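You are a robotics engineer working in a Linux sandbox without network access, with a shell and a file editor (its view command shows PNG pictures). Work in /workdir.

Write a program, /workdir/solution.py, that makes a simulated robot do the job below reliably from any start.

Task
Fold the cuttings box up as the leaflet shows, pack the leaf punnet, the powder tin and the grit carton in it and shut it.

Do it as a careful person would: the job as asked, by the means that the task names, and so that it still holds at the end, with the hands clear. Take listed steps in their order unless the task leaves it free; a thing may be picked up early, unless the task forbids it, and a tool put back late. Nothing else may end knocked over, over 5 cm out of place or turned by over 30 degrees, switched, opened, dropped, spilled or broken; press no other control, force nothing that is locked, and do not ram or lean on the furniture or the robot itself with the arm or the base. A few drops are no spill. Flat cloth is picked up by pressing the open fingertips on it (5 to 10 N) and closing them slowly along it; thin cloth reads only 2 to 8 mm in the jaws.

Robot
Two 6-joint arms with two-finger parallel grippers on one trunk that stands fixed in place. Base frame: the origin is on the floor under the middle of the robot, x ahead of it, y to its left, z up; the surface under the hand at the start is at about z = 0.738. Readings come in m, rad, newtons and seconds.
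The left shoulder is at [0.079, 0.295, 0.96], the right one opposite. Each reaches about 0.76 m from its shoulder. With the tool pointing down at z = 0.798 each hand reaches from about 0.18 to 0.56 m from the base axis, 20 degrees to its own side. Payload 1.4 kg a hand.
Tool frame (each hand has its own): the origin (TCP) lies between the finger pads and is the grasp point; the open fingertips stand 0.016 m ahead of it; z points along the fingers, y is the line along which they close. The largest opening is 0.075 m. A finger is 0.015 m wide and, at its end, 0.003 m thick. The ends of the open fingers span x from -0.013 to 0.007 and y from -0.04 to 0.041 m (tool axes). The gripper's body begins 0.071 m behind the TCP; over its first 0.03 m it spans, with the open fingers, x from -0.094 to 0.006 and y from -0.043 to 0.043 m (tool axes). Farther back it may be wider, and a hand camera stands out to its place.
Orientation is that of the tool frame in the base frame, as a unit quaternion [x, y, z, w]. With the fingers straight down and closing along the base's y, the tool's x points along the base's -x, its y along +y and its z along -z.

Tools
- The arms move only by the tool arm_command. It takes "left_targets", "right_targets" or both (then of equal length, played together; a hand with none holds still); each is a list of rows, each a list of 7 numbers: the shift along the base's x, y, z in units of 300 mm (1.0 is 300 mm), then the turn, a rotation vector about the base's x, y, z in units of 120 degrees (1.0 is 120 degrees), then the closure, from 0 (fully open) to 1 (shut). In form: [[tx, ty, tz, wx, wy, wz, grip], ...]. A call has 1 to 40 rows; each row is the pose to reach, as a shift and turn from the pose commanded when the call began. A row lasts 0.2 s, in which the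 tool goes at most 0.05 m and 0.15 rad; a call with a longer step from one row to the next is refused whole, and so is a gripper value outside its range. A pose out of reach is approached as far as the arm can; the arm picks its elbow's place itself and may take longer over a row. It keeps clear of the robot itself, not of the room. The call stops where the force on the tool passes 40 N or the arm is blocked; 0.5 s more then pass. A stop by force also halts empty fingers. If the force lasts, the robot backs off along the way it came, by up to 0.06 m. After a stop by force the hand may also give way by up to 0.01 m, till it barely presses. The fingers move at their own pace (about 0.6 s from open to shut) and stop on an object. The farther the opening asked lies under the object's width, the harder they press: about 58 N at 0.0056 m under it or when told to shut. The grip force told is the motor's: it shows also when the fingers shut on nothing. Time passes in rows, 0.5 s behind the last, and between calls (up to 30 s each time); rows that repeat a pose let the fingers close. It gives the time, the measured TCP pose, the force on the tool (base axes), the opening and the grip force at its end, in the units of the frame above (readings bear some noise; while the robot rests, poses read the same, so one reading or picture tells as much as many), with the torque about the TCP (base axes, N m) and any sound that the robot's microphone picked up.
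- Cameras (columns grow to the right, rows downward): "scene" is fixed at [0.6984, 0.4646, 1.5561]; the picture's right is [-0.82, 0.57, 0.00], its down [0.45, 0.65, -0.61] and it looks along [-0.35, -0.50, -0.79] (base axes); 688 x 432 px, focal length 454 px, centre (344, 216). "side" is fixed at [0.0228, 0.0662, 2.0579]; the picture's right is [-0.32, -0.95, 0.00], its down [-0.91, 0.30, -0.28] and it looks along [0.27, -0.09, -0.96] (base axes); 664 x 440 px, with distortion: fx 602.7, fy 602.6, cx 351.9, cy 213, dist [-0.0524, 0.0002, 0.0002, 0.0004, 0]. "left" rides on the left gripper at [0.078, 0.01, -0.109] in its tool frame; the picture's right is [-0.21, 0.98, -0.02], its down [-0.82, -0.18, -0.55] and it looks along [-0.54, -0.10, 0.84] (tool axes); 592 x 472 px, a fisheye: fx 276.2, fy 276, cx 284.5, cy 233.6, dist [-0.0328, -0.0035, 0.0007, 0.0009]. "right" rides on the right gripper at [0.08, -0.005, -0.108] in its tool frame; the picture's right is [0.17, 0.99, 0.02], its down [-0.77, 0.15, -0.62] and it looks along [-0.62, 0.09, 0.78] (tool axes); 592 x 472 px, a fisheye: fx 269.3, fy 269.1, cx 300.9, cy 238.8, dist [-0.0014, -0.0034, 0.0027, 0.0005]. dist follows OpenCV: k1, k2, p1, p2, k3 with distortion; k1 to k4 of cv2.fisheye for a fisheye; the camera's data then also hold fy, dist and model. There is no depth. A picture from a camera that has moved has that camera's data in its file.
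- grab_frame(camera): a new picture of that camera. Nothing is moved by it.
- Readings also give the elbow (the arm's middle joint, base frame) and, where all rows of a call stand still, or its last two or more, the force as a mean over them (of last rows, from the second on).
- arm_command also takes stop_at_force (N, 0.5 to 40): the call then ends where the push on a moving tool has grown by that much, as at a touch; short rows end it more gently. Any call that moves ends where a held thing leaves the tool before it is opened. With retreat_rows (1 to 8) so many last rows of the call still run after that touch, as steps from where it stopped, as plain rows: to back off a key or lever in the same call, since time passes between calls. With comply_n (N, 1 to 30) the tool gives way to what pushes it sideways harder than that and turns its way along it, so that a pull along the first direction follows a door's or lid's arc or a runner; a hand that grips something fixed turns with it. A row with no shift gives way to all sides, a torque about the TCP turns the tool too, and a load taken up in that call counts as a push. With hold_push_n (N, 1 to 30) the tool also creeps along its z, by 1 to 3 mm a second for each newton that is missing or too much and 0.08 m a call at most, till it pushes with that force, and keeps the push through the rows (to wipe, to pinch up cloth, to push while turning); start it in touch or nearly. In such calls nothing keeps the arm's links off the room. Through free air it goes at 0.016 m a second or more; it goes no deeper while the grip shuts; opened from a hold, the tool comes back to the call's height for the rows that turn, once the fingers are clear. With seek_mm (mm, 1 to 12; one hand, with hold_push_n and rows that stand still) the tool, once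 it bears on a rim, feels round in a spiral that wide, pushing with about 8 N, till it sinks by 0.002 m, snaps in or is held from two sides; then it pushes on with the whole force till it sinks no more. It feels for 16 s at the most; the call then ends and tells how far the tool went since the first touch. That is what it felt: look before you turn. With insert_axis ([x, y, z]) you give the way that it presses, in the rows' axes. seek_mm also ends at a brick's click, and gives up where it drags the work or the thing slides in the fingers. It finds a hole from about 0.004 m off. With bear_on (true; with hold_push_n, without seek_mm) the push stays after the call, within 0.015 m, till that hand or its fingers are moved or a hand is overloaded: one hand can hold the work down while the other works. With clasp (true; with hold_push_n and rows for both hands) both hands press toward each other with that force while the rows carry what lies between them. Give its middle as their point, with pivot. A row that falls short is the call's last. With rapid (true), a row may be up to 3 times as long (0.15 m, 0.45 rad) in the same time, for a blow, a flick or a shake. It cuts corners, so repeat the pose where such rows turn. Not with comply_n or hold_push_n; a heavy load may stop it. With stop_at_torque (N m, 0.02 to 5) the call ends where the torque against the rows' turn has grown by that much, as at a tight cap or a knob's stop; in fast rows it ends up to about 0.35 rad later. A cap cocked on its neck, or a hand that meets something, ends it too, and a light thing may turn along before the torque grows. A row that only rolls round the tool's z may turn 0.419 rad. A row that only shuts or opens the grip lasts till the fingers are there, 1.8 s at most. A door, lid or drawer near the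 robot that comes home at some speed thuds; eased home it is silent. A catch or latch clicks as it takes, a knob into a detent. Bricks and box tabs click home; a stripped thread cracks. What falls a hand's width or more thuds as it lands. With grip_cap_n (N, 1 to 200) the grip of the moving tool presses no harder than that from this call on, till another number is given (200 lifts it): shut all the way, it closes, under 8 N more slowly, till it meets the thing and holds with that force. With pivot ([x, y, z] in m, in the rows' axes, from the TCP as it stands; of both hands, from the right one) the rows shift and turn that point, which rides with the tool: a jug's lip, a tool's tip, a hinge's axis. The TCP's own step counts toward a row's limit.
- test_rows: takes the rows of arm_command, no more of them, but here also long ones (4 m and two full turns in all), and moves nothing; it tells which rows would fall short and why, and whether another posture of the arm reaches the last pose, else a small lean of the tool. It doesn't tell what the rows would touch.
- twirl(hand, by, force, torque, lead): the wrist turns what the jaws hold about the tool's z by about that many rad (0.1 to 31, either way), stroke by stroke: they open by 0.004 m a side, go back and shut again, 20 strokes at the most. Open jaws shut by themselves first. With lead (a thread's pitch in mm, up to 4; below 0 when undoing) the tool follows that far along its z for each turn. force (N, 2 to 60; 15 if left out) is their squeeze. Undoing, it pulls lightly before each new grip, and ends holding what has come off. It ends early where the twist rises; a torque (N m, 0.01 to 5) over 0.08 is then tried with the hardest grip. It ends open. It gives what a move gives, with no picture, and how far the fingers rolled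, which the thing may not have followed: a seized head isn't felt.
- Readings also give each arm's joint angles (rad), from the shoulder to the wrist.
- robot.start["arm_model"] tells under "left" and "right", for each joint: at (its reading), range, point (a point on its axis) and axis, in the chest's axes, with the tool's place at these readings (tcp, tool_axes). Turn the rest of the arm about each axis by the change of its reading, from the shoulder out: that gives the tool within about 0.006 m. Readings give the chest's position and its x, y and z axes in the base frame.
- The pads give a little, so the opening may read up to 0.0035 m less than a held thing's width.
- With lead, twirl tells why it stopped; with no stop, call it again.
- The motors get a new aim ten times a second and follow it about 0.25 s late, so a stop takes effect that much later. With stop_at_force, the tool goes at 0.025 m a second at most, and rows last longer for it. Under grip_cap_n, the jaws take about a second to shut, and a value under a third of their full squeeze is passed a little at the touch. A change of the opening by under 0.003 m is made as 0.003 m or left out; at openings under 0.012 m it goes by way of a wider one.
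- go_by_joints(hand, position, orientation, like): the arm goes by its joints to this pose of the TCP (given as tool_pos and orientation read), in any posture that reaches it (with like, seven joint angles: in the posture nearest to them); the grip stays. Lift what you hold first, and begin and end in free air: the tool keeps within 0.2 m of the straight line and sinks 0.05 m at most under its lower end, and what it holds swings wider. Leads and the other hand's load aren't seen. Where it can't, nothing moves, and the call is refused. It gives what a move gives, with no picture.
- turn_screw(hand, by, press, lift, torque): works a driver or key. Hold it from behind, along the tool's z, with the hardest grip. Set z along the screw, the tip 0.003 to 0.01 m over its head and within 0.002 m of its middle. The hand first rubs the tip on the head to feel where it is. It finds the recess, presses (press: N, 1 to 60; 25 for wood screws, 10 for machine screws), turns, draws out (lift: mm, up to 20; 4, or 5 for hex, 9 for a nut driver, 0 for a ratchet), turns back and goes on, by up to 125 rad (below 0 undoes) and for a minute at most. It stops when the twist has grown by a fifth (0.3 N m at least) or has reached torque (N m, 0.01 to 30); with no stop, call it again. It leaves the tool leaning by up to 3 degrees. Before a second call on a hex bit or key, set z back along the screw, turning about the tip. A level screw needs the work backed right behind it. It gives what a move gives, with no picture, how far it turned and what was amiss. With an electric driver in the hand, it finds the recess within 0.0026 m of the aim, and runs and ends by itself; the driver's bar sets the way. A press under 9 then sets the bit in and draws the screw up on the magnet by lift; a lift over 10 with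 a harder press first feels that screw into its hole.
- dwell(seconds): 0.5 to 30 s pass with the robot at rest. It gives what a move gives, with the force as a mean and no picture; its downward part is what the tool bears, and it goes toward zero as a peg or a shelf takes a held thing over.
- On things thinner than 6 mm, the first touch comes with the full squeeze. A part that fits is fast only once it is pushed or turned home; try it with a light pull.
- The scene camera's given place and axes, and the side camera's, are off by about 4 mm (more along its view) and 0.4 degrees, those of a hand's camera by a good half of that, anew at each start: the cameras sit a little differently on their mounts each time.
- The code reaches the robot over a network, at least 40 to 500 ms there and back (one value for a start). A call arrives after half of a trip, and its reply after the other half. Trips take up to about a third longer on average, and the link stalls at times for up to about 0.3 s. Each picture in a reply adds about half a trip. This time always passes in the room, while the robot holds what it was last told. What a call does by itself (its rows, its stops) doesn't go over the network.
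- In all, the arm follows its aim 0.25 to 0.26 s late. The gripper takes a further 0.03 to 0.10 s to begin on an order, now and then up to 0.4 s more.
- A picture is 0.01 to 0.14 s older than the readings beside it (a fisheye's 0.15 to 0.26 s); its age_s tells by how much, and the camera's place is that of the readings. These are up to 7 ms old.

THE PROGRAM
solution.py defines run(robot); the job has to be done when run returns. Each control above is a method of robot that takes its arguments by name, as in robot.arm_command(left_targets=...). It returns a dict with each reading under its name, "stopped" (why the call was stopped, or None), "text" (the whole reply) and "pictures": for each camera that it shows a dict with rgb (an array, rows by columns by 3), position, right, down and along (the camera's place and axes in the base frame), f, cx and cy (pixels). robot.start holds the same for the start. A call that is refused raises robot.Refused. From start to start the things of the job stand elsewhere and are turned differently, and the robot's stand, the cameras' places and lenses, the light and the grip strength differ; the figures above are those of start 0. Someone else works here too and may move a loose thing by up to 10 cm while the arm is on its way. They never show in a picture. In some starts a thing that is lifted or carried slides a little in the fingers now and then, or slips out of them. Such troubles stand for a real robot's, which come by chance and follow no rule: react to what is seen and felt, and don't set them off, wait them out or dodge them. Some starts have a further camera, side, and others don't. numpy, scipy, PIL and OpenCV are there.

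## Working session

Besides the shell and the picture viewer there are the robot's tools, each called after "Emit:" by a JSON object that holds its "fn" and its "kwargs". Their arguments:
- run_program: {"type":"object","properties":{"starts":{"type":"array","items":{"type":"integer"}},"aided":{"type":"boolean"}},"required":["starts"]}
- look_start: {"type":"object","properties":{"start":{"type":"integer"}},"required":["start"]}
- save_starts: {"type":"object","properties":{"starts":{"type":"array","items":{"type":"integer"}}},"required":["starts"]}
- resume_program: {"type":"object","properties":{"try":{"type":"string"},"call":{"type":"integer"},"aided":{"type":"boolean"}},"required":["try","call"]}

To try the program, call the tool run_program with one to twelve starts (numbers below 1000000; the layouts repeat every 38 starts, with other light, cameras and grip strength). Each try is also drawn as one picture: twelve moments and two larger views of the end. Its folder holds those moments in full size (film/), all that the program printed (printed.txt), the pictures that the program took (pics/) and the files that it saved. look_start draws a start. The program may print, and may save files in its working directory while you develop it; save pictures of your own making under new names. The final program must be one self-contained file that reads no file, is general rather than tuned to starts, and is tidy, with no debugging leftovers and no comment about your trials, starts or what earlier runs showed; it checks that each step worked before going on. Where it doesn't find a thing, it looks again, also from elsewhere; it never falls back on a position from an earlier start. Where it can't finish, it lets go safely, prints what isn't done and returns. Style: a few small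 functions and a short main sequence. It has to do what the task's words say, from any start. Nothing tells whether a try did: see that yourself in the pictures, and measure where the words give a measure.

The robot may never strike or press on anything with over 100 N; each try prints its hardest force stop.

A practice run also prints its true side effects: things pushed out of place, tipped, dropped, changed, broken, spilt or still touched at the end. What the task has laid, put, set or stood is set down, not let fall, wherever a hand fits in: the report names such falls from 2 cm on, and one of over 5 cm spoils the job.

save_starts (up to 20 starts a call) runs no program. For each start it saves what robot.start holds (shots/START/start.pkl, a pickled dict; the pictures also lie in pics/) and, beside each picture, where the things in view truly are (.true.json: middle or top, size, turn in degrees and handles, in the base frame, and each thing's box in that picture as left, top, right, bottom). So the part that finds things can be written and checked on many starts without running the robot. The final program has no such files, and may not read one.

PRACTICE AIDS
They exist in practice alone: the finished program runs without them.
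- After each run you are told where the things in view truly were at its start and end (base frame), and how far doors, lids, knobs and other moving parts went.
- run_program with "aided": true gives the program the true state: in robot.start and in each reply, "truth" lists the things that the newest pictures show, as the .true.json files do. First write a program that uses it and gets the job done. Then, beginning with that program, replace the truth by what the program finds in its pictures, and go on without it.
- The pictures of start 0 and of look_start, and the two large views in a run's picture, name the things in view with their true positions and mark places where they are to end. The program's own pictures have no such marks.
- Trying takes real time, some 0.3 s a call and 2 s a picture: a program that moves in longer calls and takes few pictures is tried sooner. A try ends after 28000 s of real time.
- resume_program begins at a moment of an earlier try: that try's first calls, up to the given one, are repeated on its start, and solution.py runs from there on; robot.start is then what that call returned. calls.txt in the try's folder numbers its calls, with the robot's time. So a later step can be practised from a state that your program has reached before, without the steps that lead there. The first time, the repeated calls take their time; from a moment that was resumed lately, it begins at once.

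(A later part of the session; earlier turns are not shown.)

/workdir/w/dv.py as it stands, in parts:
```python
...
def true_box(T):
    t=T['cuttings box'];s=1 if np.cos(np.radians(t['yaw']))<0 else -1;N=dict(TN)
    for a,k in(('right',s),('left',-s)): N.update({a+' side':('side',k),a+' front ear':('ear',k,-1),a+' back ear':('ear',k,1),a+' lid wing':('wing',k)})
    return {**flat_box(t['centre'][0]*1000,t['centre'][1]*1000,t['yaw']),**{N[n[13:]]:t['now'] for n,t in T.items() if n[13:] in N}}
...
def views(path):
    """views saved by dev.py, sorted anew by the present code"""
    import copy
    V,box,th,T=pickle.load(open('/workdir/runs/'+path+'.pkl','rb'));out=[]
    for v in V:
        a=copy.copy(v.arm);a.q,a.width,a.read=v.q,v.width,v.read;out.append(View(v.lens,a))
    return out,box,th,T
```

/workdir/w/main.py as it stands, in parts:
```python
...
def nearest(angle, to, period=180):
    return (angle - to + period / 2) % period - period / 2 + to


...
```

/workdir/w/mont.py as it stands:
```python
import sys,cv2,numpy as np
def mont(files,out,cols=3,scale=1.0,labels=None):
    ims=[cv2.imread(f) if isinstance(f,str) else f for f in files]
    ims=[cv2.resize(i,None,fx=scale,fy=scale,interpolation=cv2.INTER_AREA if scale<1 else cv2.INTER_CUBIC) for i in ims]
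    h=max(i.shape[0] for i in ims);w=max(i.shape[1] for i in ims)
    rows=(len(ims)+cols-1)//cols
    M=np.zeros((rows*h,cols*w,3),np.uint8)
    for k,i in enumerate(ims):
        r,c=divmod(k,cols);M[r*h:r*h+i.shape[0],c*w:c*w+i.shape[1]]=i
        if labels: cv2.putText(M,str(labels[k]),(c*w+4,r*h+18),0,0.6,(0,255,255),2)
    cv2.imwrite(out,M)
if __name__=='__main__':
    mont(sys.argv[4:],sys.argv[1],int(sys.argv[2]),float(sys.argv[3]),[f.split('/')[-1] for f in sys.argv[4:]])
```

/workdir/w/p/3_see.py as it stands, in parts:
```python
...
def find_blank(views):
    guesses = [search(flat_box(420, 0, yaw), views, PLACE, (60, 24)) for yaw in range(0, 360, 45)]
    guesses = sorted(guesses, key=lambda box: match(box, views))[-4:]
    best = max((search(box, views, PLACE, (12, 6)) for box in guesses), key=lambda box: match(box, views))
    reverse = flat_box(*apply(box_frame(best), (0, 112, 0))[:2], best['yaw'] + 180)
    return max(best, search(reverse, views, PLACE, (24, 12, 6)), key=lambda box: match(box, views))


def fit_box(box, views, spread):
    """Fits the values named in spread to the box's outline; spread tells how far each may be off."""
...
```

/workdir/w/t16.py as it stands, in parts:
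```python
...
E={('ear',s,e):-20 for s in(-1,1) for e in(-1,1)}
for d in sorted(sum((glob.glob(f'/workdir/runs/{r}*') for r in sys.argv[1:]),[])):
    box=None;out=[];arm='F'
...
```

Emit:
{"fn": "run_program", "kwargs": {"starts": [20,21,22,25,28,29], "aided": true}}

```text
start 20: the program ran to its end; ended at 224 s after 85 calls; force stops 0; side effects: flat box on the floor; flat box right side is still touched; flat box right front ear is still touched; picture: runs/074_start20/film.png
truly, at the start (base frame, m): cuttings box middle [0.437, -0.011, 0.75], turned -21.0 degrees; leaf punnet middle [0.422, -0.291, 0.76], turned -7.0 degrees; cuttings box inside top [0.438, -0.01, 0.751], turned -21.0 degrees; powder tin middle [0.39, 0.407, 0.759], turned -155.0 degrees; grit carton middle [0.601, 0.291, 0.758], turned -93.0 degrees; cuttings box left lid wing middle [0.414, 0.198, 0.75], turned to 0.0 degrees (shut 90.0, open 0.0); cuttings box left back ear middle [0.371, 0.115, 0.75], turned to 0.0 degrees (shut 90.0, open 0.0); cuttings box lid middle [0.503, 0.161, 0.75], turned to 0.0 degrees (shut 90.0, open 0.0); cuttings box lid flap middle [0.533, 0.24, 0.75], turned to 0.0 degrees (shut 90.0, open 0.0); cuttings box back wall middle [0.471, 0.077, 0.75], turned to -0.0 degrees (shut 90.0, open 0.0); cuttings box left side middle [0.337, 0.027, 0.75], turned to -0.0 degrees (shut 90.0, open 0.0); cuttings box inner wall middle [0.383, -0.154, 0.75], turned to -0.0 degrees (shut 90.0, open 0.0); cuttings box right lid wing middle [0.594, 0.129, 0.75], turned to 0.0 degrees (shut 90.0, open 0.0); cuttings box wall top middle [0.393, -0.127, 0.75], turned to -0.0 degrees (shut 90.0, open 0.0); cuttings box right back ear middle [0.571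, 0.038, 0.75], turned to 0.0 degrees (shut 90.0, open 0.0); cuttings box front wall middle [0.403, -0.1, 0.75], turned to -0.0 degrees (shut 90.0, open 0.0)
truly, at the end (base frame, m): cuttings box middle [0.069, 0.241, 0.08], turned -126.0 degrees; leaf punnet middle [0.38, -0.36, 0.76], turned -20.0 degrees; cuttings box inside top [0.068, 0.241, 0.078], turned -126.0 degrees; powder tin middle [0.39, 0.407, 0.759], turned -155.0 degrees; grit carton middle [0.485, 0.375, 0.758], turned -79.0 degrees; box leaflet middle [0.901, -0.087, 0.881], turned -90.0 degrees; potted many-leaved echeveria middle [0.898, 0.381, 0.8], turned -110.0 degrees; potted star-shaped haworthia middle [0.883, 0.487, 0.795], turned -132.0 degrees
truly, parts that move: cuttings box left lid wing turns from 90 (shut) to 0 (open) degrees: 0 at the start, 0 to 0.7 on the way, 0.7 at the end; cuttings box left back ear turns from 90 (shut) to 0 (open) degrees: 0 at the start, -1.8 to 0 on the way, -1.5 at the end; cuttings box lid turns from 90 (shut) to 0 (open) degrees: 0 at the start, -0.2 to 0.1 on the way, -0.2 at the end; cuttings box lid flap turns from 90 (shut) to 0 (open) degrees: 0 at the start, 0 to 0.3 on the way, 0 at the end; cuttings box back wall turns from 90 (shut) to 0 (open) degrees: -0 at the start, -1.4 to -0 on the way, 0 at the end; cuttings box left side turns from 90 (shut) to 0 (open) degrees: -0 at the start, -0.3 to 0.1 on the way, -0.3 at the end; cuttings box inner wall turns from 90 (shut) to 0 (open) degrees: -0 at the start, -0 to 2.2 on the way, 0.1 at the end; cuttings box right lid wing turns from 90 (shut) to 0 (open) degrees: 0 at the start, 0 to 0.9 on the way, 0.9 at the end
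Stopped: row 25 steps farther than a row can; nothing moved. Not done: laying out the blank, sides up, ears in, front wall up and locked, wings and flap up, packing, back wall up and lid shut.

start 21: the program ran to its end; ended at 720 s after 273 calls; force stops 0; side effects: none; picture: runs/074_start21/film.png
truly, at the start (base frame, m): cuttings box middle [0.402, 0.113, 0.732], turned 7.0 degrees; leaf punnet middle [0.273, -0.068, 0.741], turned 101.0 degrees; cuttings box inside top [0.402, 0.115, 0.733], turned 7.0 degrees; powder tin middle [0.227, 0.279, 0.741], turned -155.0 degrees; grit carton middle [0.29, -0.22, 0.74], turned 4.0 degrees; cuttings box left front ear middle [0.308, 0.005, 0.732], turned to -0.0 degrees (shut 90.0, open 0.0); cuttings box inner wall middle [0.421, -0.038, 0.732], turned to -0.0 degrees (shut 90.0, open 0.0); cuttings box wall top middle [0.418, -0.01, 0.732], turned to -0.0 degrees (shut 90.0, open 0.0); cuttings box back wall middle [0.39, 0.207, 0.732], turned to -0.0 degrees (shut 90.0, open 0.0); cuttings box left back ear middle [0.284, 0.193, 0.732], turned to 0.0 degrees (shut 90.0, open 0.0); cuttings box front wall middle [0.414, 0.019, 0.732], turned to -0.0 degrees (shut 90.0, open 0.0); cuttings box left lid wing middle [0.283, 0.287, 0.732], turned to 0.0 degrees (shut 90.0, open 0.0); cuttings box lid middle [0.379, 0.296, 0.732], turned to 0.0 degrees (shut 90.0, open 0.0); cuttings box left side middle [0.296, 0.099, 0.732], turned to -0.0 degrees (shut 90.0, open 0.0); cuttings box right back ear middle [0.496, 0.22, 0.732], turned to 0.0 degrees (shut 90.0, open 0.0); cuttings box right lid wing middle [0.474, 0.311, 0.732], turned to 0.0 degrees (shut 90.0, open 0.0)
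truly, at the end (base frame, m): cuttings box middle [0.374, -0.042, 0.732], turned -1.0 degrees; leaf punnet middle [0.409, -0.049, 0.744], turned 89.0 degrees; cuttings box inside top [0.374, -0.04, 0.733], turned -1.0 degrees; powder tin middle [0.359, 0.503, 0.741], turned -112.0 degrees; grit carton middle [0.382, -0.364, 0.74], turned -26.0 degrees; cuttings box wall top middle [0.373, -0.108, 0.783], turned to 86.9 degrees (shut 90.0, open 0.0); cuttings box right side middle [0.456, -0.043, 0.757], turned to 90.0 degrees (shut 90.0, open 0.0); cuttings box right front ear middle [0.425, -0.108, 0.757], turned to 89.6 degrees (shut 90.0, open 0.0); cuttings box inner wall middle [0.373, -0.104, 0.758], turned to 92.3 degrees (shut 90.0, open 0.0); cuttings box front wall middle [0.373, -0.111, 0.757], turned to 89.4 degrees (shut 90.0, open 0.0); cuttings box right back ear middle [0.428, 0.026, 0.757], turned to 83.9 degrees (shut 90.0, open 0.0); cuttings box left front ear middle [0.321, -0.107, 0.757], turned to 89.6 degrees (shut 90.0, open 0.0); cuttings box left side middle [0.293, -0.04, 0.757], turned to 89.9 degrees (shut 90.0, open 0.0); cuttings box left back ear middle [0.322, 0.028, 0.757], turned to 83.7 degrees (shut 90.0, open 0.0); cuttings box back wall middle [0.376, 0.053, 0.732], turned to 0.0 degrees (shut 90.0, open 0.0); cuttings box right lid wing middle [0.452, 0.144, 0.751], turned to 95.3 degrees (shut 90.0, open 0.0)
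truly, parts that move: cuttings box left front ear turns from 90 (shut) to 0 (open) degrees: -0 at the start, -52.4 to 143 on the way, 89.6 at the end; cuttings box inner wall turns from 90 (shut) to 0 (open) degrees: -0 at the start, -0 to 117.5 on the way, 92.3 at the end; cuttings box wall top turns from 90 (shut) to 0 (open) degrees: -0 at the start, -0 to 97.5 on the way, 86.9 at the end; cuttings box back wall turns from 90 (shut) to 0 (open) degrees: -0 at the start, -1.5 to -0 on the way, 0 at the end; cuttings box left back ear turns from 90 (shut) to 0 (open) degrees: 0 at the start, -52.3 to 142.9 on the way, 83.7 at the end; cuttings box front wall turns from 90 (shut) to 0 (open) degrees: -0 at the start, -0.1 to 90.5 on the way, 89.4 at the end; cuttings box left lid wing turns from 90 (shut) to 0 (open) degrees: 0 at the start, 0 to 172 on the way, 93.3 at the end; cuttings box lid turns from 90 (shut) to 0 (open) degrees: 0 at the start, 0 to 1.1 on the way, -0 at the end
Stopped: a pose was out of reach. Not done: packing, back wall up and lid shut.

start 22: the program ran to its end; ended at 784 s after 270 calls; force stops 0; side effects: none; picture: runs/074_start22/film.png
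truly, at the start (base frame, m): cuttings box middle [0.454, -0.093, 0.75], turned -175.0 degrees; leaf punnet middle [0.393, 0.226, 0.76], turned -90.0 degrees; cuttings box inside top [0.454, -0.095, 0.752], turned -175.0 degrees; powder tin middle [0.298, 0.106, 0.76], turned 160.0 degrees; grit carton middle [0.305, -0.398, 0.759], turned -39.0 degrees; cuttings box right side middle [0.347, -0.103, 0.75], turned to -0.0 degrees (shut 90.0, open 0.0); cuttings box right back ear middle [0.355, -0.197, 0.75], turned to 0.0 degrees (shut 90.0, open 0.0); cuttings box right front ear middle [0.339, -0.008, 0.75], turned to -0.0 degrees (shut 90.0, open 0.0); cuttings box right lid wing middle [0.374, -0.288, 0.75], turned to 0.0 degrees (shut 90.0, open 0.0); cuttings box inner wall middle [0.44, 0.058, 0.75], turned to -0.0 degrees (shut 90.0, open 0.0); cuttings box back wall middle [0.462, -0.188, 0.75], turned to -0.0 degrees (shut 90.0, open 0.0); cuttings box wall top middle [0.443, 0.03, 0.75], turned to -0.0 degrees (shut 90.0, open 0.0); cuttings box front wall middle [0.445, 0.001, 0.75], turned to -0.0 degrees (shut 90.0, open 0.0); cuttings box lid middle [0.47, -0.277, 0.75], turned to 0.0 degrees (shut 90.0, open 0.0); cuttings box left side middle [0.56, -0.084, 0.75], turned to -0.0 degrees (shut 90.0, open 0.0); cuttings box left back ear middle [0.568, -0.178, 0.75], turned to 0.0 degrees (shut 90.0, open 0.0)
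truly, at the end (base frame, m): cuttings box middle [0.38, 0.043, 0.75], turned 179.0 degrees; leaf punnet middle [0.415, 0.05, 0.763], turned -91.0 degrees; cuttings box inside top [0.38, 0.041, 0.752], turned 179.0 degrees; powder tin middle [0.482, 0.33, 0.76], turned -157.0 degrees; grit carton middle [0.305, -0.398, 0.759], turned -39.0 degrees; cuttings box left side middle [0.462, 0.042, 0.776], turned to 89.8 degrees (shut 90.0, open 0.0); cuttings box wall top middle [0.381, 0.109, 0.801], turned to 88.8 degrees (shut 90.0, open 0.0); cuttings box left front ear middle [0.433, 0.108, 0.776], turned to 89.6 degrees (shut 90.0, open 0.0); cuttings box inner wall middle [0.381, 0.105, 0.776], turned to 90.4 degrees (shut 90.0, open 0.0); cuttings box front wall middle [0.381, 0.112, 0.776], turned to 89.4 degrees (shut 90.0, open 0.0); cuttings box left back ear middle [0.433, -0.026, 0.776], turned to 84.0 degrees (shut 90.0, open 0.0); cuttings box right front ear middle [0.329, 0.11, 0.776], turned to 89.6 degrees (shut 90.0, open 0.0); cuttings box right side middle [0.299, 0.044, 0.776], turned to 89.9 degrees (shut 90.0, open 0.0); cuttings box right back ear middle [0.326, -0.025, 0.776], turned to 84.0 degrees (shut 90.0, open 0.0); cuttings box back wall middle [0.379, -0.052, 0.75], turned to -0.0 degrees (shut 90.0, open 0.0); cuttings box left lid wing middle [0.453, -0.145, 0.769], turned to 95.7 degrees (shut 90.0, open 0.0)
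truly, parts that move: cuttings box right side turns from 90 (shut) to 0 (open) degrees: -0 at the start, -0 to 156.4 on the way, 89.9 at the end; cuttings box right back ear turns from 90 (shut) to 0 (open) degrees: 0 at the start, -63.9 to 143 on the way, 84 at the end; cuttings box right front ear turns from 90 (shut) to 0 (open) degrees: -0 at the start, -64 to 142.8 on the way, 89.6 at the end; cuttings box right lid wing turns from 90 (shut) to 0 (open) degrees: 0 at the start, 0 to 172 on the way, 94 at the end; cuttings box inner wall turns from 90 (shut) to 0 (open) degrees: -0 at the start, -0 to 113.3 on the way, 90.4 at the end; cuttings box back wall turns from 90 (shut) to 0 (open) degrees: -0 at the start, -1 to -0 on the way, -0 at the end; cuttings box wall top turns from 90 (shut) to 0 (open) degrees: -0 at the start, -0.2 to 97.7 on the way, 88.8 at the end; cuttings box front wall turns from 90 (shut) to 0 (open) degrees: -0 at the start, -0.1 to 90.5 on the way, 89.4 at the end
Stopped: a pose was out of reach. Not done: packing, back wall up and lid shut.

start 25: the program ran to its end; ended at 830 s after 292 calls; force stops 0; side effects: the hand isn't clear of order leaves; picture: runs/074_start25/film.png
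truly, at the start (base frame, m): cuttings box middle [0.385, 0.037, 0.735], turned -148.0 degrees; leaf punnet middle [0.57, 0.343, 0.743], turned 46.0 degrees; cuttings box inside top [0.386, 0.036, 0.736], turned -148.0 degrees; powder tin middle [0.525, -0.33, 0.743], turned 88.0 degrees; grit carton middle [0.387, 0.297, 0.743], turned -169.0 degrees; cuttings box inner wall middle [0.304, 0.167, 0.735], turned to -0.0 degrees (shut 90.0, open 0.0); cuttings box wall top middle [0.319, 0.142, 0.735], turned to -0.0 degrees (shut 90.0, open 0.0); cuttings box front wall middle [0.335, 0.118, 0.735], turned to -0.0 degrees (shut 90.0, open 0.0); cuttings box left front ear middle [0.425, 0.175, 0.735], turned to -0.0 degrees (shut 90.0, open 0.0); cuttings box right side middle [0.294, -0.019, 0.735], turned to -0.0 degrees (shut 90.0, open 0.0); cuttings box right back ear middle [0.344, -0.099, 0.735], turned to 0.0 degrees (shut 90.0, open 0.0); cuttings box right front ear middle [0.244, 0.062, 0.735], turned to -0.0 degrees (shut 90.0, open 0.0); cuttings box left side middle [0.476, 0.094, 0.735], turned to -0.0 degrees (shut 90.0, open 0.0); cuttings box back wall middle [0.435, -0.043, 0.735], turned to -0.0 degrees (shut 90.0, open 0.0); cuttings box right lid wing middle [0.402, -0.172, 0.735], turned to 0.0 degrees (shut 90.0, open 0.0); cuttings box lid middle [0.482, -0.119, 0.735], turned to 0.0 degrees (shut 90.0, open 0.0)
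truly, at the end (base frame, m): cuttings box middle [0.379, 0.037, 0.735], turned 180.0 degrees; leaf punnet middle [0.412, 0.043, 0.746], turned -90.0 degrees; cuttings box inside top [0.379, 0.035, 0.736], turned 180.0 degrees; powder tin middle [0.379, -0.36, 0.743], turned 81.0 degrees; grit carton middle [0.448, 0.324, 0.743], turned -164.0 degrees; cuttings box left side middle [0.46, 0.037, 0.76], turned to 89.9 degrees (shut 90.0, open 0.0); cuttings box left front ear middle [0.431, 0.103, 0.76], turned to 89.6 degrees (shut 90.0, open 0.0); cuttings box wall top middle [0.379, 0.103, 0.786], turned to 86.8 degrees (shut 90.0, open 0.0); cuttings box inner wall middle [0.379, 0.099, 0.761], turned to 92.4 degrees (shut 90.0, open 0.0); cuttings box front wall middle [0.379, 0.106, 0.76], turned to 89.4 degrees (shut 90.0, open 0.0); cuttings box left back ear middle [0.431, -0.032, 0.76], turned to 83.8 degrees (shut 90.0, open 0.0); cuttings box right front ear middle [0.326, 0.103, 0.76], turned to 89.6 degrees (shut 90.0, open 0.0); cuttings box right side middle [0.297, 0.037, 0.76], turned to 89.9 degrees (shut 90.0, open 0.0); cuttings box right back ear middle [0.325, -0.032, 0.76], turned to 83.9 degrees (shut 90.0, open 0.0); cuttings box back wall middle [0.378, -0.058, 0.735], turned to -0.0 degrees (shut 90.0, open 0.0); cuttings box lid middle [0.378, -0.147, 0.735], turned to 0.0 degrees (shut 90.0, open 0.0)
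truly, parts that move: cuttings box inner wall turns from 90 (shut) to 0 (open) degrees: -0 at the start, -0.1 to 116 on the way, 92.4 at the end; cuttings box wall top turns from 90 (shut) to 0 (open) degrees: -0 at the start, -0.1 to 98 on the way, 86.8 at the end; cuttings box front wall turns from 90 (shut) to 0 (open) degrees: -0 at the start, -9.4 to 90.5 on the way, 89.4 at the end; cuttings box left front ear turns from 90 (shut) to 0 (open) degrees: -0 at the start, -70 to 143.1 on the way, 89.6 at the end; cuttings box right side turns from 90 (shut) to 0 (open) degrees: -0 at the start, -2 to 155.2 on the way, 89.9 at the end; cuttings box right back ear turns from 90 (shut) to 0 (open) degrees: 0 at the start, -60.1 to 142.9 on the way, 83.9 at the end; cuttings box right front ear turns from 90 (shut) to 0 (open) degrees: -0 at the start, -60.1 to 143.1 on the way, 89.6 at the end; cuttings box left side turns from 90 (shut) to 0 (open) degrees: -0 at the start, -0.9 to 158.4 on the way, 89.9 at the end
Stopped: a pose was out of reach. Not done: packing, back wall up and lid shut.

start 28: the program ran to its end; ended at 751 s after 284 calls; force stops 0; side effects: the hand isn't clear of order leaves; picture: runs/074_start28/film.png
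truly, at the start (base frame, m): cuttings box middle [0.471, 0.107, 0.737], turned 167.0 degrees; leaf punnet middle [0.379, 0.304, 0.746], turned 21.0 degrees; cuttings box inside top [0.47, 0.105, 0.739], turned 167.0 degrees; powder tin middle [0.552, 0.447, 0.746], turned 114.0 degrees; grit carton middle [0.455, -0.226, 0.745], turned 27.0 degrees; cuttings box right lid wing middle [0.335, -0.054, 0.737], turned to 0.0 degrees (shut 90.0, open 0.0); cuttings box right back ear middle [0.345, 0.039, 0.737], turned to 0.0 degrees (shut 90.0, open 0.0); cuttings box lid middle [0.43, -0.073, 0.737], turned to -0.0 degrees (shut 90.0, open 0.0); cuttings box right front ear middle [0.387, 0.223, 0.737], turned to -0.0 degrees (shut 90.0, open 0.0); cuttings box lid flap middle [0.411, -0.156, 0.737], turned to 0.0 degrees (shut 90.0, open 0.0); cuttings box back wall middle [0.449, 0.014, 0.737], turned to -0.0 degrees (shut 90.0, open 0.0); cuttings box right side middle [0.366, 0.131, 0.737], turned to -0.0 degrees (shut 90.0, open 0.0); cuttings box front wall middle [0.492, 0.199, 0.737], turned to -0.0 degrees (shut 90.0, open 0.0); cuttings box wall top middle [0.498, 0.227, 0.737], turned to -0.0 degrees (shut 90.0, open 0.0); cuttings box inner wall middle [0.505, 0.255, 0.737], turned to -0.0 degrees (shut 90.0, open 0.0); cuttings box left lid wing middle [0.523, -0.097, 0.737], turned to 0.0 degrees (shut 90.0, open 0.0)
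truly, at the end (base frame, m): cuttings box middle [0.412, 0.038, 0.737], turned -180.0 degrees; leaf punnet middle [0.447, 0.046, 0.749], turned -90.0 degrees; cuttings box inside top [0.412, 0.037, 0.739], turned -180.0 degrees; powder tin middle [0.378, 0.41, 0.746], turned 117.0 degrees; grit carton middle [0.404, -0.356, 0.745], turned 7.0 degrees; cuttings box left side middle [0.494, 0.039, 0.763], turned to 89.9 degrees (shut 90.0, open 0.0); cuttings box left front ear middle [0.465, 0.104, 0.763], turned to 89.6 degrees (shut 90.0, open 0.0); cuttings box wall top middle [0.412, 0.104, 0.788], turned to 88.2 degrees (shut 90.0, open 0.0); cuttings box inner wall middle [0.412, 0.101, 0.763], turned to 91.0 degrees (shut 90.0, open 0.0); cuttings box front wall middle [0.412, 0.108, 0.763], turned to 89.4 degrees (shut 90.0, open 0.0); cuttings box left back ear middle [0.466, -0.03, 0.763], turned to 83.9 degrees (shut 90.0, open 0.0); cuttings box right front ear middle [0.36, 0.104, 0.763], turned to 89.6 degrees (shut 90.0, open 0.0); cuttings box right side middle [0.331, 0.038, 0.763], turned to 90.0 degrees (shut 90.0, open 0.0); cuttings box right back ear middle [0.359, -0.03, 0.763], turned to 83.9 degrees (shut 90.0, open 0.0); cuttings box back wall middle [0.413, -0.056, 0.737], turned to -0.0 degrees (shut 90.0, open 0.0); cuttings box left lid wing middle [0.488, -0.149, 0.756], turned to 95.5 degrees (shut 90.0, open 0.0)
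truly, parts that move: cuttings box right lid wing turns from 90 (shut) to 0 (open) degrees: 0 at the start, 0 to 172 on the way, 93.8 at the end; cuttings box right back ear turns from 90 (shut) to 0 (open) degrees: 0 at the start, -56 to 143.1 on the way, 83.9 at the end; cuttings box lid turns from 90 (shut) to 0 (open) degrees: -0 at the start, -0 to 0.8 on the way, 0 at the end; cuttings box right front ear turns from 90 (shut) to 0 (open) degrees: -0 at the start, -56.1 to 142.9 on the way, 89.6 at the end; cuttings box lid flap turns from 90 (shut) to 0 (open) degrees: 0 at the start, 0 to 136.4 on the way, 74.6 at the end; cuttings box back wall turns from 90 (shut) to 0 (open) degrees: -0 at the start, -1 to 0.1 on the way, -0 at the end; cuttings box right side turns from 90 (shut) to 0 (open) degrees: -0 at the start, -0 to 154.1 on the way, 90 at the end; cuttings box front wall turns from 90 (shut) to 0 (open) degrees: -0 at the start, -0.1 to 90.5 on the way, 89.4 at the end
Stopped: a pose was out of reach. Not done: packing, back wall up and lid shut.

start 29: the program ran to its end; ended at 731 s after 271 calls; force stops 0; side effects: none; picture: runs/074_start29/film.png
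truly, at the start (base frame, m): cuttings box middle [0.404, 0.09, 0.732], turned 118.0 degrees; leaf punnet middle [0.314, 0.231, 0.741], turned -163.0 degrees; cuttings box inside top [0.402, 0.089, 0.733], turned 118.0 degrees; powder tin middle [0.439, 0.278, 0.74], turned -8.0 degrees; grit carton middle [0.398, -0.414, 0.741], turned 55.0 degrees; cuttings box left lid wing middle [0.282, -0.082, 0.732], turned to 0.0 degrees (shut 90.0, open 0.0); cuttings box lid middle [0.241, 0.005, 0.732], turned to -0.0 degrees (shut 90.0, open 0.0); cuttings box lid flap middle [0.165, -0.035, 0.732], turned to -0.0 degrees (shut 90.0, open 0.0); cuttings box left back ear middle [0.37, -0.048, 0.732], turned to 0.0 degrees (shut 90.0, open 0.0); cuttings box back wall middle [0.32, 0.046, 0.732], turned to -0.0 degrees (shut 90.0, open 0.0); cuttings box right side middle [0.354, 0.185, 0.732], turned to 0.0 degrees (shut 90.0, open 0.0); cuttings box right lid wing middle [0.193, 0.088, 0.732], turned to 0.0 degrees (shut 90.0, open 0.0); cuttings box right back ear middle [0.271, 0.141, 0.732], turned to 0.0 degrees (shut 90.0, open 0.0); cuttings box right front ear middle [0.438, 0.229, 0.732], turned to -0.0 degrees (shut 90.0, open 0.0); cuttings box left side middle [0.454, -0.005, 0.732], turned to -0.0 degrees (shut 90.0, open 0.0); cuttings box front wall middle [0.488, 0.134, 0.732], turned to -0.0 degrees (shut 90.0, open 0.0)
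truly, at the end (base frame, m): cuttings box middle [0.375, 0.046, 0.732], turned -180.0 degrees; leaf punnet middle [0.411, 0.054, 0.744], turned 90.0 degrees; cuttings box inside top [0.375, 0.044, 0.734], turned -180.0 degrees; powder tin middle [0.381, 0.362, 0.74], turned 6.0 degrees; grit carton middle [0.398, -0.414, 0.741], turned 55.0 degrees; cuttings box left side middle [0.457, 0.046, 0.758], turned to 90.0 degrees (shut 90.0, open 0.0); cuttings box wall top middle [0.375, 0.112, 0.783], turned to 86.2 degrees (shut 90.0, open 0.0); cuttings box left front ear middle [0.427, 0.112, 0.758], turned to 89.6 degrees (shut 90.0, open 0.0); cuttings box inner wall middle [0.375, 0.108, 0.758], turned to 93.0 degrees (shut 90.0, open 0.0); cuttings box front wall middle [0.375, 0.115, 0.758], turned to 89.5 degrees (shut 90.0, open 0.0); cuttings box left back ear middle [0.428, -0.023, 0.757], turned to 84.1 degrees (shut 90.0, open 0.0); cuttings box right front ear middle [0.323, 0.112, 0.758], turned to 89.6 degrees (shut 90.0, open 0.0); cuttings box right side middle [0.294, 0.046, 0.758], turned to 90.0 degrees (shut 90.0, open 0.0); cuttings box right back ear middle [0.322, -0.023, 0.758], turned to 83.6 degrees (shut 90.0, open 0.0); cuttings box back wall middle [0.375, -0.049, 0.732], turned to -0.0 degrees (shut 90.0, open 0.0); cuttings box left lid wing middle [0.451, -0.141, 0.751], turned to 95.2 degrees (shut 90.0, open 0.0)
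truly, parts that move: cuttings box left lid wing turns from 90 (shut) to 0 (open) degrees: 0 at the start, 0 to 172 on the way, 95.2 at the end; cuttings box lid turns from 90 (shut) to 0 (open) degrees: -0 at the start, -0.1 to 1.6 on the way, 0 at the end; cuttings box lid flap turns from 90 (shut) to 0 (open) degrees: -0 at the start, -0 to 134.5 on the way, 73.9 at the end; cuttings box left back ear turns from 90 (shut) to 0 (open) degrees: 0 at the start, -71 to 143.6 on the way, 84.1 at the end; cuttings box back wall turns from 90 (shut) to 0 (open) degrees: -0 at the start, -2.2 to 0.9 on the way, -0 at the end; cuttings box right side turns from 90 (shut) to 0 (open) degrees: 0 at the start, 0 to 155.3 on the way, 90 at the end; cuttings box right lid wing turns from 90 (shut) to 0 (open) degrees: 0 at the start, 0 to 172 on the way, 93.1 at the end; cuttings box right back ear turns from 90 (shut) to 0 (open) degrees: 0 at the start, -60.6 to 142.6 on the way, 83.6 at the end
Stopped: a pose was out of reach. Not done: packing, back wall up and lid shut.
```

```bash
cd /workdir; ./sm 074 | cut -c1-420; tail -12 runs/074_start21/log.txt | cut -c1-420; echo; W=190 ./lq 074_start20 0 90 | grep -v "pick\|set_\|survey"
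```

```text
start20 layin@0:sppppdd[59 lay_out_blank:844  heard: thud][66 slide_blank:821  stopped in row 6 (left hand): the arm was blocked (hand on something outside); the comman][76 slide_blank:821  stopped in row 26 (left hand): the arm was blocked (hand on something outside); the comma] END Stopped: row 25 steps farther than a row can; nothing mo
start21 layin@0:sppppppdL sides@108:L ears@139:LL front@175:L wings@212:L packi@252:pp[271 set_right:1105  left hand out of reach, approached as far as the arm can: row 16 (row 16: the arm would m] END Stopped: a pose was out of reach. Not done: packing, bac
start22 layin@0:sppppddL sides@106:L ears@137:LL front@173:L wings@210:L packi@250:pp[269 set_right:1105  right hand out of reach, approached as far as the arm can: row 16 (row 16: the arm would ] END Stopped: a pose was out of reach. Not done: packing, bac[270 run:1231  right hand out of reach, approached as far as the arm can: row 1 (row 1: the arm would me]
start25 layin@0:sppppppdddL sides@128:L ears@159:LL front@195:L wings@232:L packi@272:pp[291 set_right:1105  right hand out of reach, approached as far as the arm can: row 16 (row 16: the arm would ] END Stopped: a pose was out of reach. Not done: packing, bac[292 run:1231  right hand out of reach, approached as far as the arm can: row 1 (row 1: the arm would me]
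start28 layin@0:sppppppddL sides@118:L ears@150:LL front@186:L wings@223:L packi@264:pp[283 set_right:1105  right hand out of reach, approached as far as the arm can: row 16 (row 16: the arm would ] END Stopped: a pose was out of reach. Not done: packing, bac[284 run:1231  right hand out of reach, approached as far as the arm can: row 1 (row 1: the arm would me]
start29 layin@0:sppppddL sides@107:L ears@138:LL front@174:L wings@211:L packi@251:pp[270 set_right:1105  right hand out of reach, approached as far as the arm can: row 16 (row 16: the arm would ] END Stopped: a pose was out of reach. Not done: packing, bac[271 run:1231  stopped in row 2 (left hand): the arm was blocked (arm near the other arm); the commanded]
263 699s set_down:702 Fr at[-36 -8 8] off[1 1 0] w47.6 |   punnet=[410 -50  14]
264 702s set_down:705 Fr at[-36 -8 58] off[0 2 1] w54.5 | 
265 704s pack_one:1117 Kl at[20 363 130] off[-1 1 1] w0.0 Fr at[-36 -8 80] off[-1 1 1] w54.5 | 
266 706s pack_one:1117 Kl at[0 310 130] off[0 0 0] w0.0 Fr at[0 -210 130] off[0 -2 0] w54.5 | 
267 709s pack_one:1118 Fr at[0 40 110] off[0 1 -1] w75.1 | 
THINGS 268 punnet [411. -49.] 68x48 err[1. 1.] 1deg;
269 710s set_right:1104 Kl at[0 310 130] off[0 0 0] w0.0 Fr at[0 40 110] off[0 1 -1] w75.1 | 
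270 713s set_right:1104 Kl at[0 310 130] off[0 0 0] w0.0 Fr at[0 -210 130] off[0 -1 0] w75.1 | 
271 717s set_right:1105 Kl at[-36 -5 35] off[-2 -5 22] w57.4 |  !! left hand out of reach, approached as far as the arm can: row 16 (row 16: the arm would meet the other arm; short by 0.023 m and 0.017 rad)
END Stopped: a pose was out of reach. Not done: packing, back wall up and lid shut.
272 719s run:1231 Kl at[-38 -10 150] off[0 -1 -3] w67.6 Fr at[0 -210 150] off[0 -1 1] w75.1 | 
273 720s settle:0 left [-0.1  0.2 -0.9] | None

STEP 0 laying out the blank
CAL 13 [8] x=438 y=-11 yaw=339 true x=437 y=-11 yaw=-21
THINGS 13 punnet [ 424. -288.] 67x53 err[0. 3.] 1deg; carton [599. 291.] 72x44 err[-2. -1.] 3deg; er tin [390. 407.] 46x44 err[1. 0.] -25deg;
THINGS 18 carton [601. 294.] 66x44 err[0. 2.] 3deg;
THINGS 30 punnet [ 424. -288.] 66x47 err[0. 3.] -1deg;
38 lay_out_blank K[89 128 170] w12 F[-10 -134 170] w17.5
41 slide_blank K[112 136 12] off[3 0 -2] w0 F[-94 -140 12] w0.0
42 slide_blank K[150 41 0] off[3 11 0] w0 F[-100 -134 0] off[-1 -8 1] w0 | x=407 y=-42 yaw=-4 inner=2
43 slide_blank K[154 31 0] off[3 15 0] w0 F[-105 -128 0] off[4 -14 1] w0 | x=406 y=-45 yaw=-3 top=2
44 slide_blank K[153 26 0] off[6 18 0] w0 F[-109 -123 0] off[8 -19 1] w0 | x=405 y=-46
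45 slide_blank K[151 24 0] off[8 19 0] w0 F[-113 -118 0] off[11 -22 1] w0 | x=406 yaw=-2
46 slide_blank K[164 42 15] off[0 3 2] w0 F[-112 -140 15] off[-1 -5 -2] w0 | x=425 yaw=-7 front=1 back=-1 ear+-=1 ear++=-2 side-=-8 ear--=2 tilt=4
47 lay_out_blank K[164 42 80] w0 F[-112 -140 80] off[-3 -2 -1] w0 | x=432 y=-44 yaw=-8 front=-0 tilt=6
48 lay_out_blank K[87 127 170] w0 F[-12 -135 170] off[3 -4 -3] w0 | x=494 y=-33 yaw=-72 side-=-6 tilt=20
51 slide_blank K[-111 136 12] off[0 -2 -1] w0 F[95 -139 12] off[50 93 96] w0 | x=623 y=-79 yaw=-4 back=-0 side-=1 ear--=1 tilt=0
52 slide_blank K[95 342 0] off[-151 -145 4] w0 F[397 392 0] off[-212 -377 2] w0 | x=609 y=-88 yaw=-1 top=0 inner=0
53 slide_blank K[95 342 0] off[-85 -71 5] w0 F[397 392 0] off[-92 -187 3] w0 | x=428 y=-66 yaw=-23 side-=-0
54 slide_blank K[95 342 0] off[-1 -3 2] w0 F[397 392 0] off[-2 -1 0] w0 | x=264 y=-38 yaw=-46
55 slide_blank K[92 341 0] off[0 -2 2] w0 F[404 395 0] off[-5 -2 0] w0 | y=-37
56 slide_blank K[90 340 0] off[2 -1 2] w0 F[407 396 0] off[-6 -3 1] w0 | x=263
57 slide_blank K[89 339 0] off[3 0 2] w0 F[408 396 0] off[-4 0 0] w0 | x=262
58 slide_blank K[84 333 15] off[0 -2 1] w0 F[410 397 15] w0 | x=261 y=-36 yaw=-47 tilt=14
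59 lay_out_blank K[84 333 80] off[-1 -2 2] w0 F[410 397 80] w0 | x=70 y=167 yaw=165 ear++=1 ear-+=-2 tilt=101 leaflet=[893  29 132] !! heard: thud
60 lay_out_blank K[83 453 170] off[0 2 0] w0 F[337 335 170] w0 | x=67 y=238 yaw=-127 tilt=148
63 slide_blank F[94 -140 12] off[76 26 26] w0 K[-112 136 12] off[208 123 55] w0 | y=239
64 slide_blank F[543 458 0] off[-372 -533 13] w0 K[442 170 0] off[-335 81 48] w0.0
65 slide_blank F[543 458 0] off[-383 -428 10] w0 K[442 170 0] off[-180 45 3] w0 | x=68 tilt=149 leaflet=[898 -65 132]
66 slide_blank F[543 458 0] off[-384 -412 10] w0 K[442 170 0] off[-169 31 5] w0 |  leaflet=[896 -85 132] !! stopped in row 6 (left hand): the arm was blocked (hand on something outside); the
67 lay_out_blank F[158 46 80] off[1 4 -4] w0 K[273 201 80] off[1 2 -5] w0.0
68 settle left [-0  0 -3. ] | None
69 settle right [-0  0 -0.8] | None
70 lay_out_blank F[549 139 170] w0 K[476 409 170] w0.0
73 slide_blank F[-94 -140 12] off[214 -45 52] w0 K[112 136 12] off[6 2 25] w0.0
74 slide_blank F[453 134 0] off[-319 -292 29] w0 K[626 -118 0] off[-507 257 28] w0 | y=240 yaw=-126 leaflet=[901 -85 132]
75 slide_blank F[453 134 0] off[-135 -231 4] w0 K[626 -118 0] off[-494 236 8] w0 | x=69
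76 slide_blank F[453 134 0] off[-59 -178 3] w0 K[626 -118 0] off[-455 162 9] w0 |  !! stopped in row 26 (left hand): the arm was blocked (hand on something outside); the commanded pose is no
77 lay_out_blank F[394 -45 80] off[0 4 -1] w0 K[171 43 80] off[3 -3 -4] w0.0
78 settle left [-0 -0 -2.8] | None
79 settle right [-1 -0.  -4.8] | None
80 lay_out_blank F[536 -176 170] off[2 -1 -1] w0 K[536 104 170] w0.0
83 slide_blank F[-95 -140 12] off[212 -43 53] w0 K[112 136 12] off[10 3 23] w0.0
END Stopped: row 25 steps farther than a row can; nothing moved. Not done: laying out the blank, sides up, ears in, front wall up and locked, wings and flap up, packing, back wall up and lid
```

View /workdir/runs/074_start20/film.png

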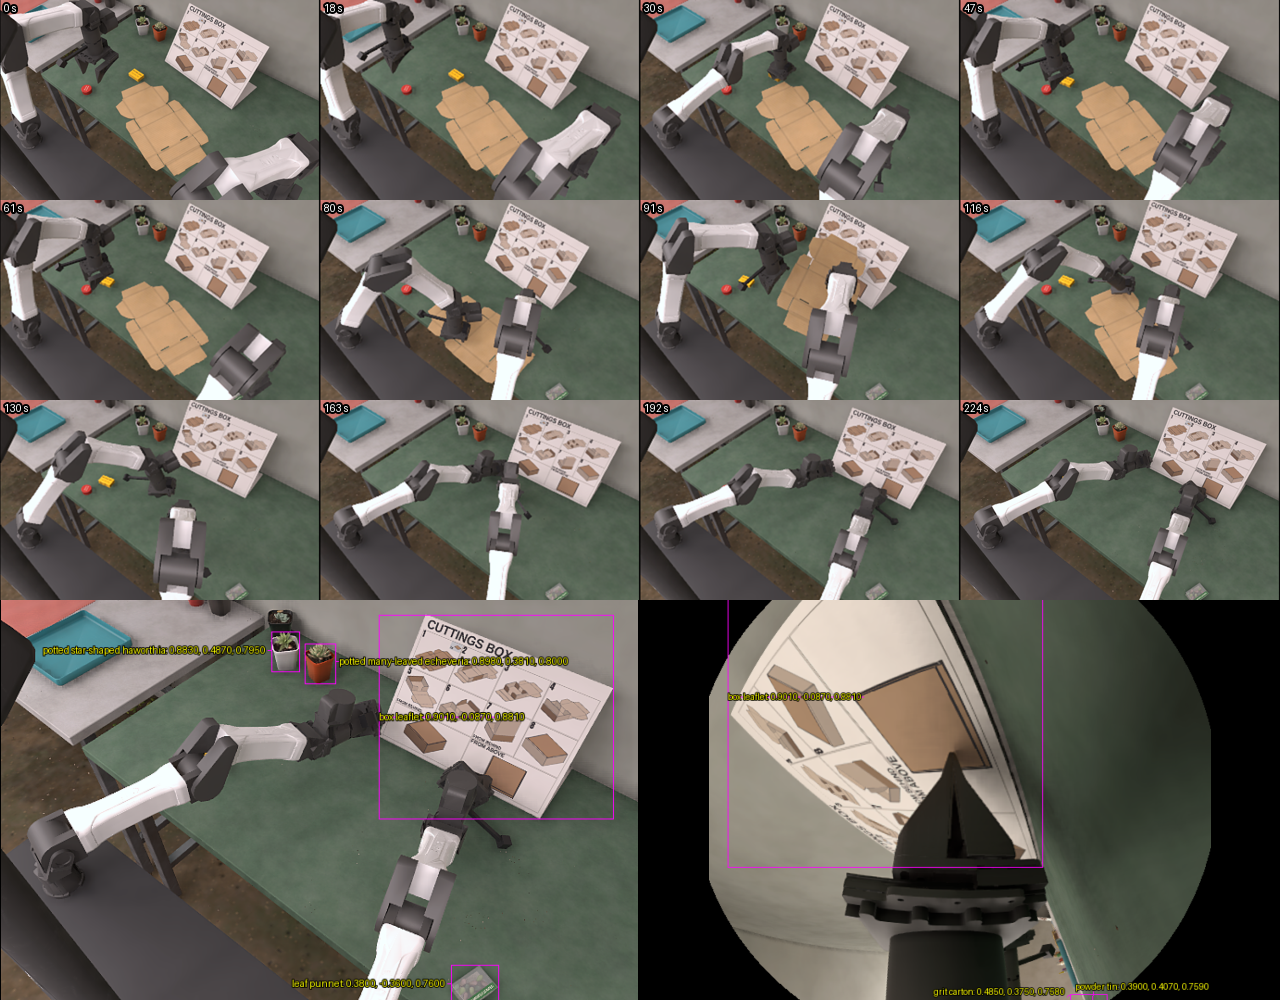

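```bash
cd /workdir; for d in runs/07[234]_*; do echo -n "${d#runs/07}: " | sed 's/start//'; grep "slide_blank" $d/log.txt | awk 'NR%6==2||NR%6==5' | sed -E 's/.* off(\[[^]]*\]).* off(\[[^]]*\]).*/\1\2/' | awk '{printf "%s%s",$0,(NR%2?">":" | ")}' | cut -c1-200; echo; done | grep -v '^$'; W=150 ./lq 074_start25 45 86 | grep "slide\|lay_out" | grep "|"
```

```text
2_13: [11 12 1][-2 -5 -1]>[19 18 2][-9 -11 -1] | [16 10 2][-5 2 -2]>[28 19 2][-9 4 -1] | 
2_19: [-17 -25 0][-25 -16 1]>[-5 -7 0][14 9 1] | [2 1 -5][0 -1 -4]>[12 15 0][8 -10 -2] | [1 -1 -1][1 -3 -1]>[8 6 0][3 -10 -1] | [-2 -1 2][-2 -1 1]>[7 7 0][1 -1 -2] | [-1 -1 1][0 1 -1]>
2_23: [6 -6 0][-9 4 3]>[9 -9 0][-17 2 3] | 
2_26: [-15 -35 0][-16 -25 1]>[7 8 -4][8 8 0] | [3 0 -2][1 0 0]>[20 13 -2][0 3 -2] | 
2_30: [-32 -115 0][-52 58 -3]>[9 14 -1][1 2 -2] | 
2_35: [-12 -22 1][-28 -57 -2]>[12 5 0][6 5 -2] | [1 1 -2][2 0 1]>[7 0 -1][13 -8 -2] | 
3_16: [-1 1 1][10 -5 -3]>[11 3 0][14 -7 -3] | [3 -2 -1][11 -5 -3]>[7 -3 -2][14 -6 -3] | 
3_17: [-4 -6 1][4 -2 -3]>[-6 -4 1][-3 -6 -3] | 
3_18: [7 0 -2][4 -4 1]>[5 -2 -2][17 -9 1] | 
3_19: [-14 -23 1][-21 -13 1]>[-5 -8 1][16 6 1] | [3 0 -1][-1 -1 -1]>[12 16 0][10 -10 -2] | [3 -3 -2][-1 2 -1]>[9 7 0][2 -9 -2] | [-1 0 1][-2 -1 2]>[10 7 0][2 2 -2] | [-1 1 1][0 0 0]>
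3_30: [-39 -115 3][-47 55 -3]>[-7 -4 3][8 -1 -2] | [1 1 0][2 0 -2]>[6 -2 -1][-2 6 -2] | 
3_35: [-10 -17 1][-28 -57 -2]>[9 7 0][6 4 -3] | [1 0 -2][0 1 1]>[9 3 -1][18 -12 -2] | 
4_20: [3 11 0][-1 -8 1]>[8 19 0][11 -22 1] | [-151 -145 4][-212 -377 2]>[0 -2 2][-5 -2 0] | [0 -2 1][-1 -1 1]>[-383 -428 10][-180 45 3] | [-319 -292 29][-507 257 28]>[212 -43 53][10 3 23] | 
4_21: [-3 0 1][9 -7 -1]>[2 -2 0][20 -12 -1] | 
4_22: [-1 3 1][-4 -1 2]>[-1 4 1][-2 -9 3] | [0 -7 0][7 5 -1]>[6 -12 0][9 7 -1] | 
4_25: [8 -19 1][0 11 0]>[14 -36 1][1 17 1] | [4 -10 0][-1 13 0]>[20 -27 1][2 16 0] | [-2 -2 0][8 5 0]>[4 -1 0][17 10 0] | 
4_28: [0 0 1][4 8 -1]>[7 7 0][8 13 -4] | [-5 -1 -2][10 10 -2]>[-7 2 -1][19 20 -1] | 
4_29: [8 -39 2][-6 16 -3]>[6 1 2][-1 -5 -1] | [1 0 -1][3 0 -2]>[13 -13 2][-2 10 -3] | 
54 slide_blank F[-133 -74 0] off[8 -19 1] w0 K[147 49 0] off[0 11 0] w0 | x=373 y=48 yaw=-174 inner=1 wing+=2
55 slide_blank F[-135 -63 0] off[9 -28 1] w0 K[150 39 0] off[0 14 0] w0 | x=371 y=49 yaw=-176 top=2
56 slide_blank F[-139 -54 0] off[11 -33 0] w0 K[153 34 0] off[1 16 0] w0 | yaw=-177 wing+=3
57 slide_blank F[-143 -46 0] off[14 -36 1] w0 K[152 32 0] off[1 17 1] w0 | x=373 y=47 yaw=-178 top=3
58 slide_blank F[-146 -78 15] off[11 -9 -2] w0 K[161 47 15] off[-11 4 2] w0 | x=376 y=49 front=-9 inner=4 lid=-3 side+=-2 wing+=2 side-=8 ear--=-9 til
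59 lay_out_blank F[-146 -78 80] off[9 -5 -2] w0 K[161 47 80] off[-9 4 0] w0 | x=377 y=48 top=2 wing+=3 tilt=5
60 lay_out_blank F[-68 -80 170] w0 K[80 158 170] off[0 2 0] w0 | x=426 y=30 yaw=-158 front=-0 top=0 inner=1 lid=0 side+=0 ear++=1 wing+=1 side-=0 ear-
63 slide_blank F[-94 -140 12] off[2 -1 -2] w0 K[112 136 12] off[2 0 2] w0 | flap=1
64 slide_blank F[-83 -118 0] off[4 -10 0] w0 K[173 50 0] off[-1 13 0] w0 | x=379 y=44 yaw=-176 top=2 ear++=-0 wing+=3 ear--=-0
65 slide_blank F[-89 -112 0] off[10 -16 0] w0 K[177 39 0] off[0 15 1] w0 | x=375 y=47 yaw=-178 top=2 inner=2
66 slide_blank F[-95 -105 0] off[15 -22 1] w0 K[179 36 0] off[0 16 0] w0 | x=374 wing+=4
67 slide_blank F[-101 -99 0] off[20 -27 1] w0 K[178 34 0] off[2 16 0] w0 | x=373 yaw=-179
68 slide_blank F[-95 -124 15] off[8 -4 -1] w0 K[186 51 15] off[-10 2 0] w0 | x=378 front=-9 inner=4 wing+=1 side-=9 ear--=-8 tilt=4
69 lay_out_blank F[-95 -124 80] w0 K[186 51 80] off[-3 1 3] w0 | x=404 y=40 yaw=-169 front=0 top=-0 inner=-0 ear++=1 side-=1 ear--=0 tilt=0
74 slide_blank F[-75 -119 0] off[-2 -2 0] w0 K[140 98 0] off[8 5 0] w0 | x=377 y=43 yaw=180 ear++=-0
75 slide_blank F[-79 -120 0] w0 K[137 95 0] off[11 7 0] w0 | x=376 yaw=179
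77 slide_blank F[-84 -121 0] off[4 -1 0] w0 K[131 91 0] off[17 10 0] w0 | x=377
78 slide_blank F[-87 -127 15] off[-2 -1 1] w0 K[153 102 15] off[-2 -1 2] w0 | y=44
80 lay_out_blank F[-13 -100 170] off[2 0 0] w0 K[37 175 170] w0 | ear-+=1
```

```bash
cd /workdir/w; cat > t17.py <<'E'
import sys,glob,re,pickle,os
from dv import *
for d in sorted(sum((glob.glob(f'/workdir/runs/{r}*') for r in sys.argv[1:]),[])):
    out=[]
    for l in open(d+'/log.txt'):
        if ' lay_out_blank:' in l and ' 170]' in l:
            V,b0,_,T=views(f'{d[14:]}/v/{int(l.split()[0])+2}')
            b,n=fit_box(find_blank(V),V,{'x':10,'y':10,'yaw':4});t=true_box(T)
            out.append(f"{n}:{b['x']-t['x']:.0f},{b['y']-t['y']:.0f},{nearest(b['yaw']-t['yaw'],0,360):.0f}")
    print(d[14:].replace('start',''),*out,flush=True)
E
(python3 t17.py 074 > /tmp/o1 & python3 t17.py 073 072_start26 072_start13 > /tmp/o2; wait); cat /tmp/o1 /tmp/o2
```

```text
074_20 598:-1,2,0 0:352,57,137 0:899,-106,-68 0:868,-275,-53 0:867,-264,-53Traceback (most recent call last):
  File "/workdir/w/t17.py", line 7, in <module>
    V,b0,_,T=views(f'{d[14:]}/v/{int(l.split()[0])+2}')
             ~~~~~^^^^^^^^^^^^^^^^^^^^^^^^^^^^^^^^^^^^^
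  File "/workdir/w/dv.py", line 24, in views
    V,box,th,T=pickle.load(open('/workdir/runs/'+path+'.pkl','rb'));out=[]
                           ~~~~^^^^^^^^^^^^^^^^^^^^^^^^^^^^^^^^^^^
FileNotFoundError: [Errno 2] No such file or directory: '/workdir/runs/072_start13/v/39.pkl'
Traceback (most recent call last):
  File "/workdir/w/t17.py", line 7, in <module>
    V,b0,_,T=views(f'{d[14:]}/v/{int(l.split()[0])+2}')
             ~~~~~^^^^^^^^^^^^^^^^^^^^^^^^^^^^^^^^^^^^^
  File "/workdir/w/dv.py", line 24, in views
    V,box,th,T=pickle.load(open('/workdir/runs/'+path+'.pkl','rb'));out=[]
                           ~~~~^^^^^^^^^^^^^^^^^^^^^^^^^^^^^^^^^^^
FileNotFoundError: [Errno 2] No such file or directory: '/workdir/runs/074_start21/v/65.pkl'
```

```bash
cd /workdir/w; sed -i "s/if ' lay_out_blank:' in l and ' 170\]' in l:/if ' lay_out_blank:' in l and ' 170]' in l and os.path.exists(f'{d}\/v\/{int(l.split()[0])+2}.pkl'):/" t17.py; (python3 t17.py 074 > /tmp/o1 & python3 t17.py 073 072_start26 072_start13 > /tmp/o2; wait); cat /tmp/o1 /tmp/o2
```

```text
074_20 598:-1,2,0 0:352,57,137 0:899,-106,-68 0:868,-275,-53 0:867,-264,-53
074_21 612:-0,1,-0 646:0,1,-0
074_22 716:-1,0,0 710:1,0,-0 626:1,-0,0
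074_25 572:-1,-0,0 693:-0,-1,0 662:1,-1,-0 568:-0,-1,0
074_28 681:-0,-0,0 522:1,0,0 511:1,-0,-0
074_29 430:0,0,-0 485:1,0,0 509:1,0,1
072_13 508:-1,-1,-0 575:0,-1,0 563:-0,-1,-1
072_26 696:-1,0,0 578:0,-0,1 493:-1,-0,1
073_16 644:-0,1,0 704:0,0,1 607:1,1,0
073_17 472:0,-0,0 615:-1,-0,1
073_18 683:-1,-0,0 571:-1,0,-0
073_19 667:-1,0,0 577:0,2,-1 640:1,1,-1 611:1,2,-0 515:1,3,-1
073_30 483:-0,1,0 595:0,1,-0 566:1,0,0
073_35 684:1,1,0 757:2,-1,-0 617:1,0,-0
```

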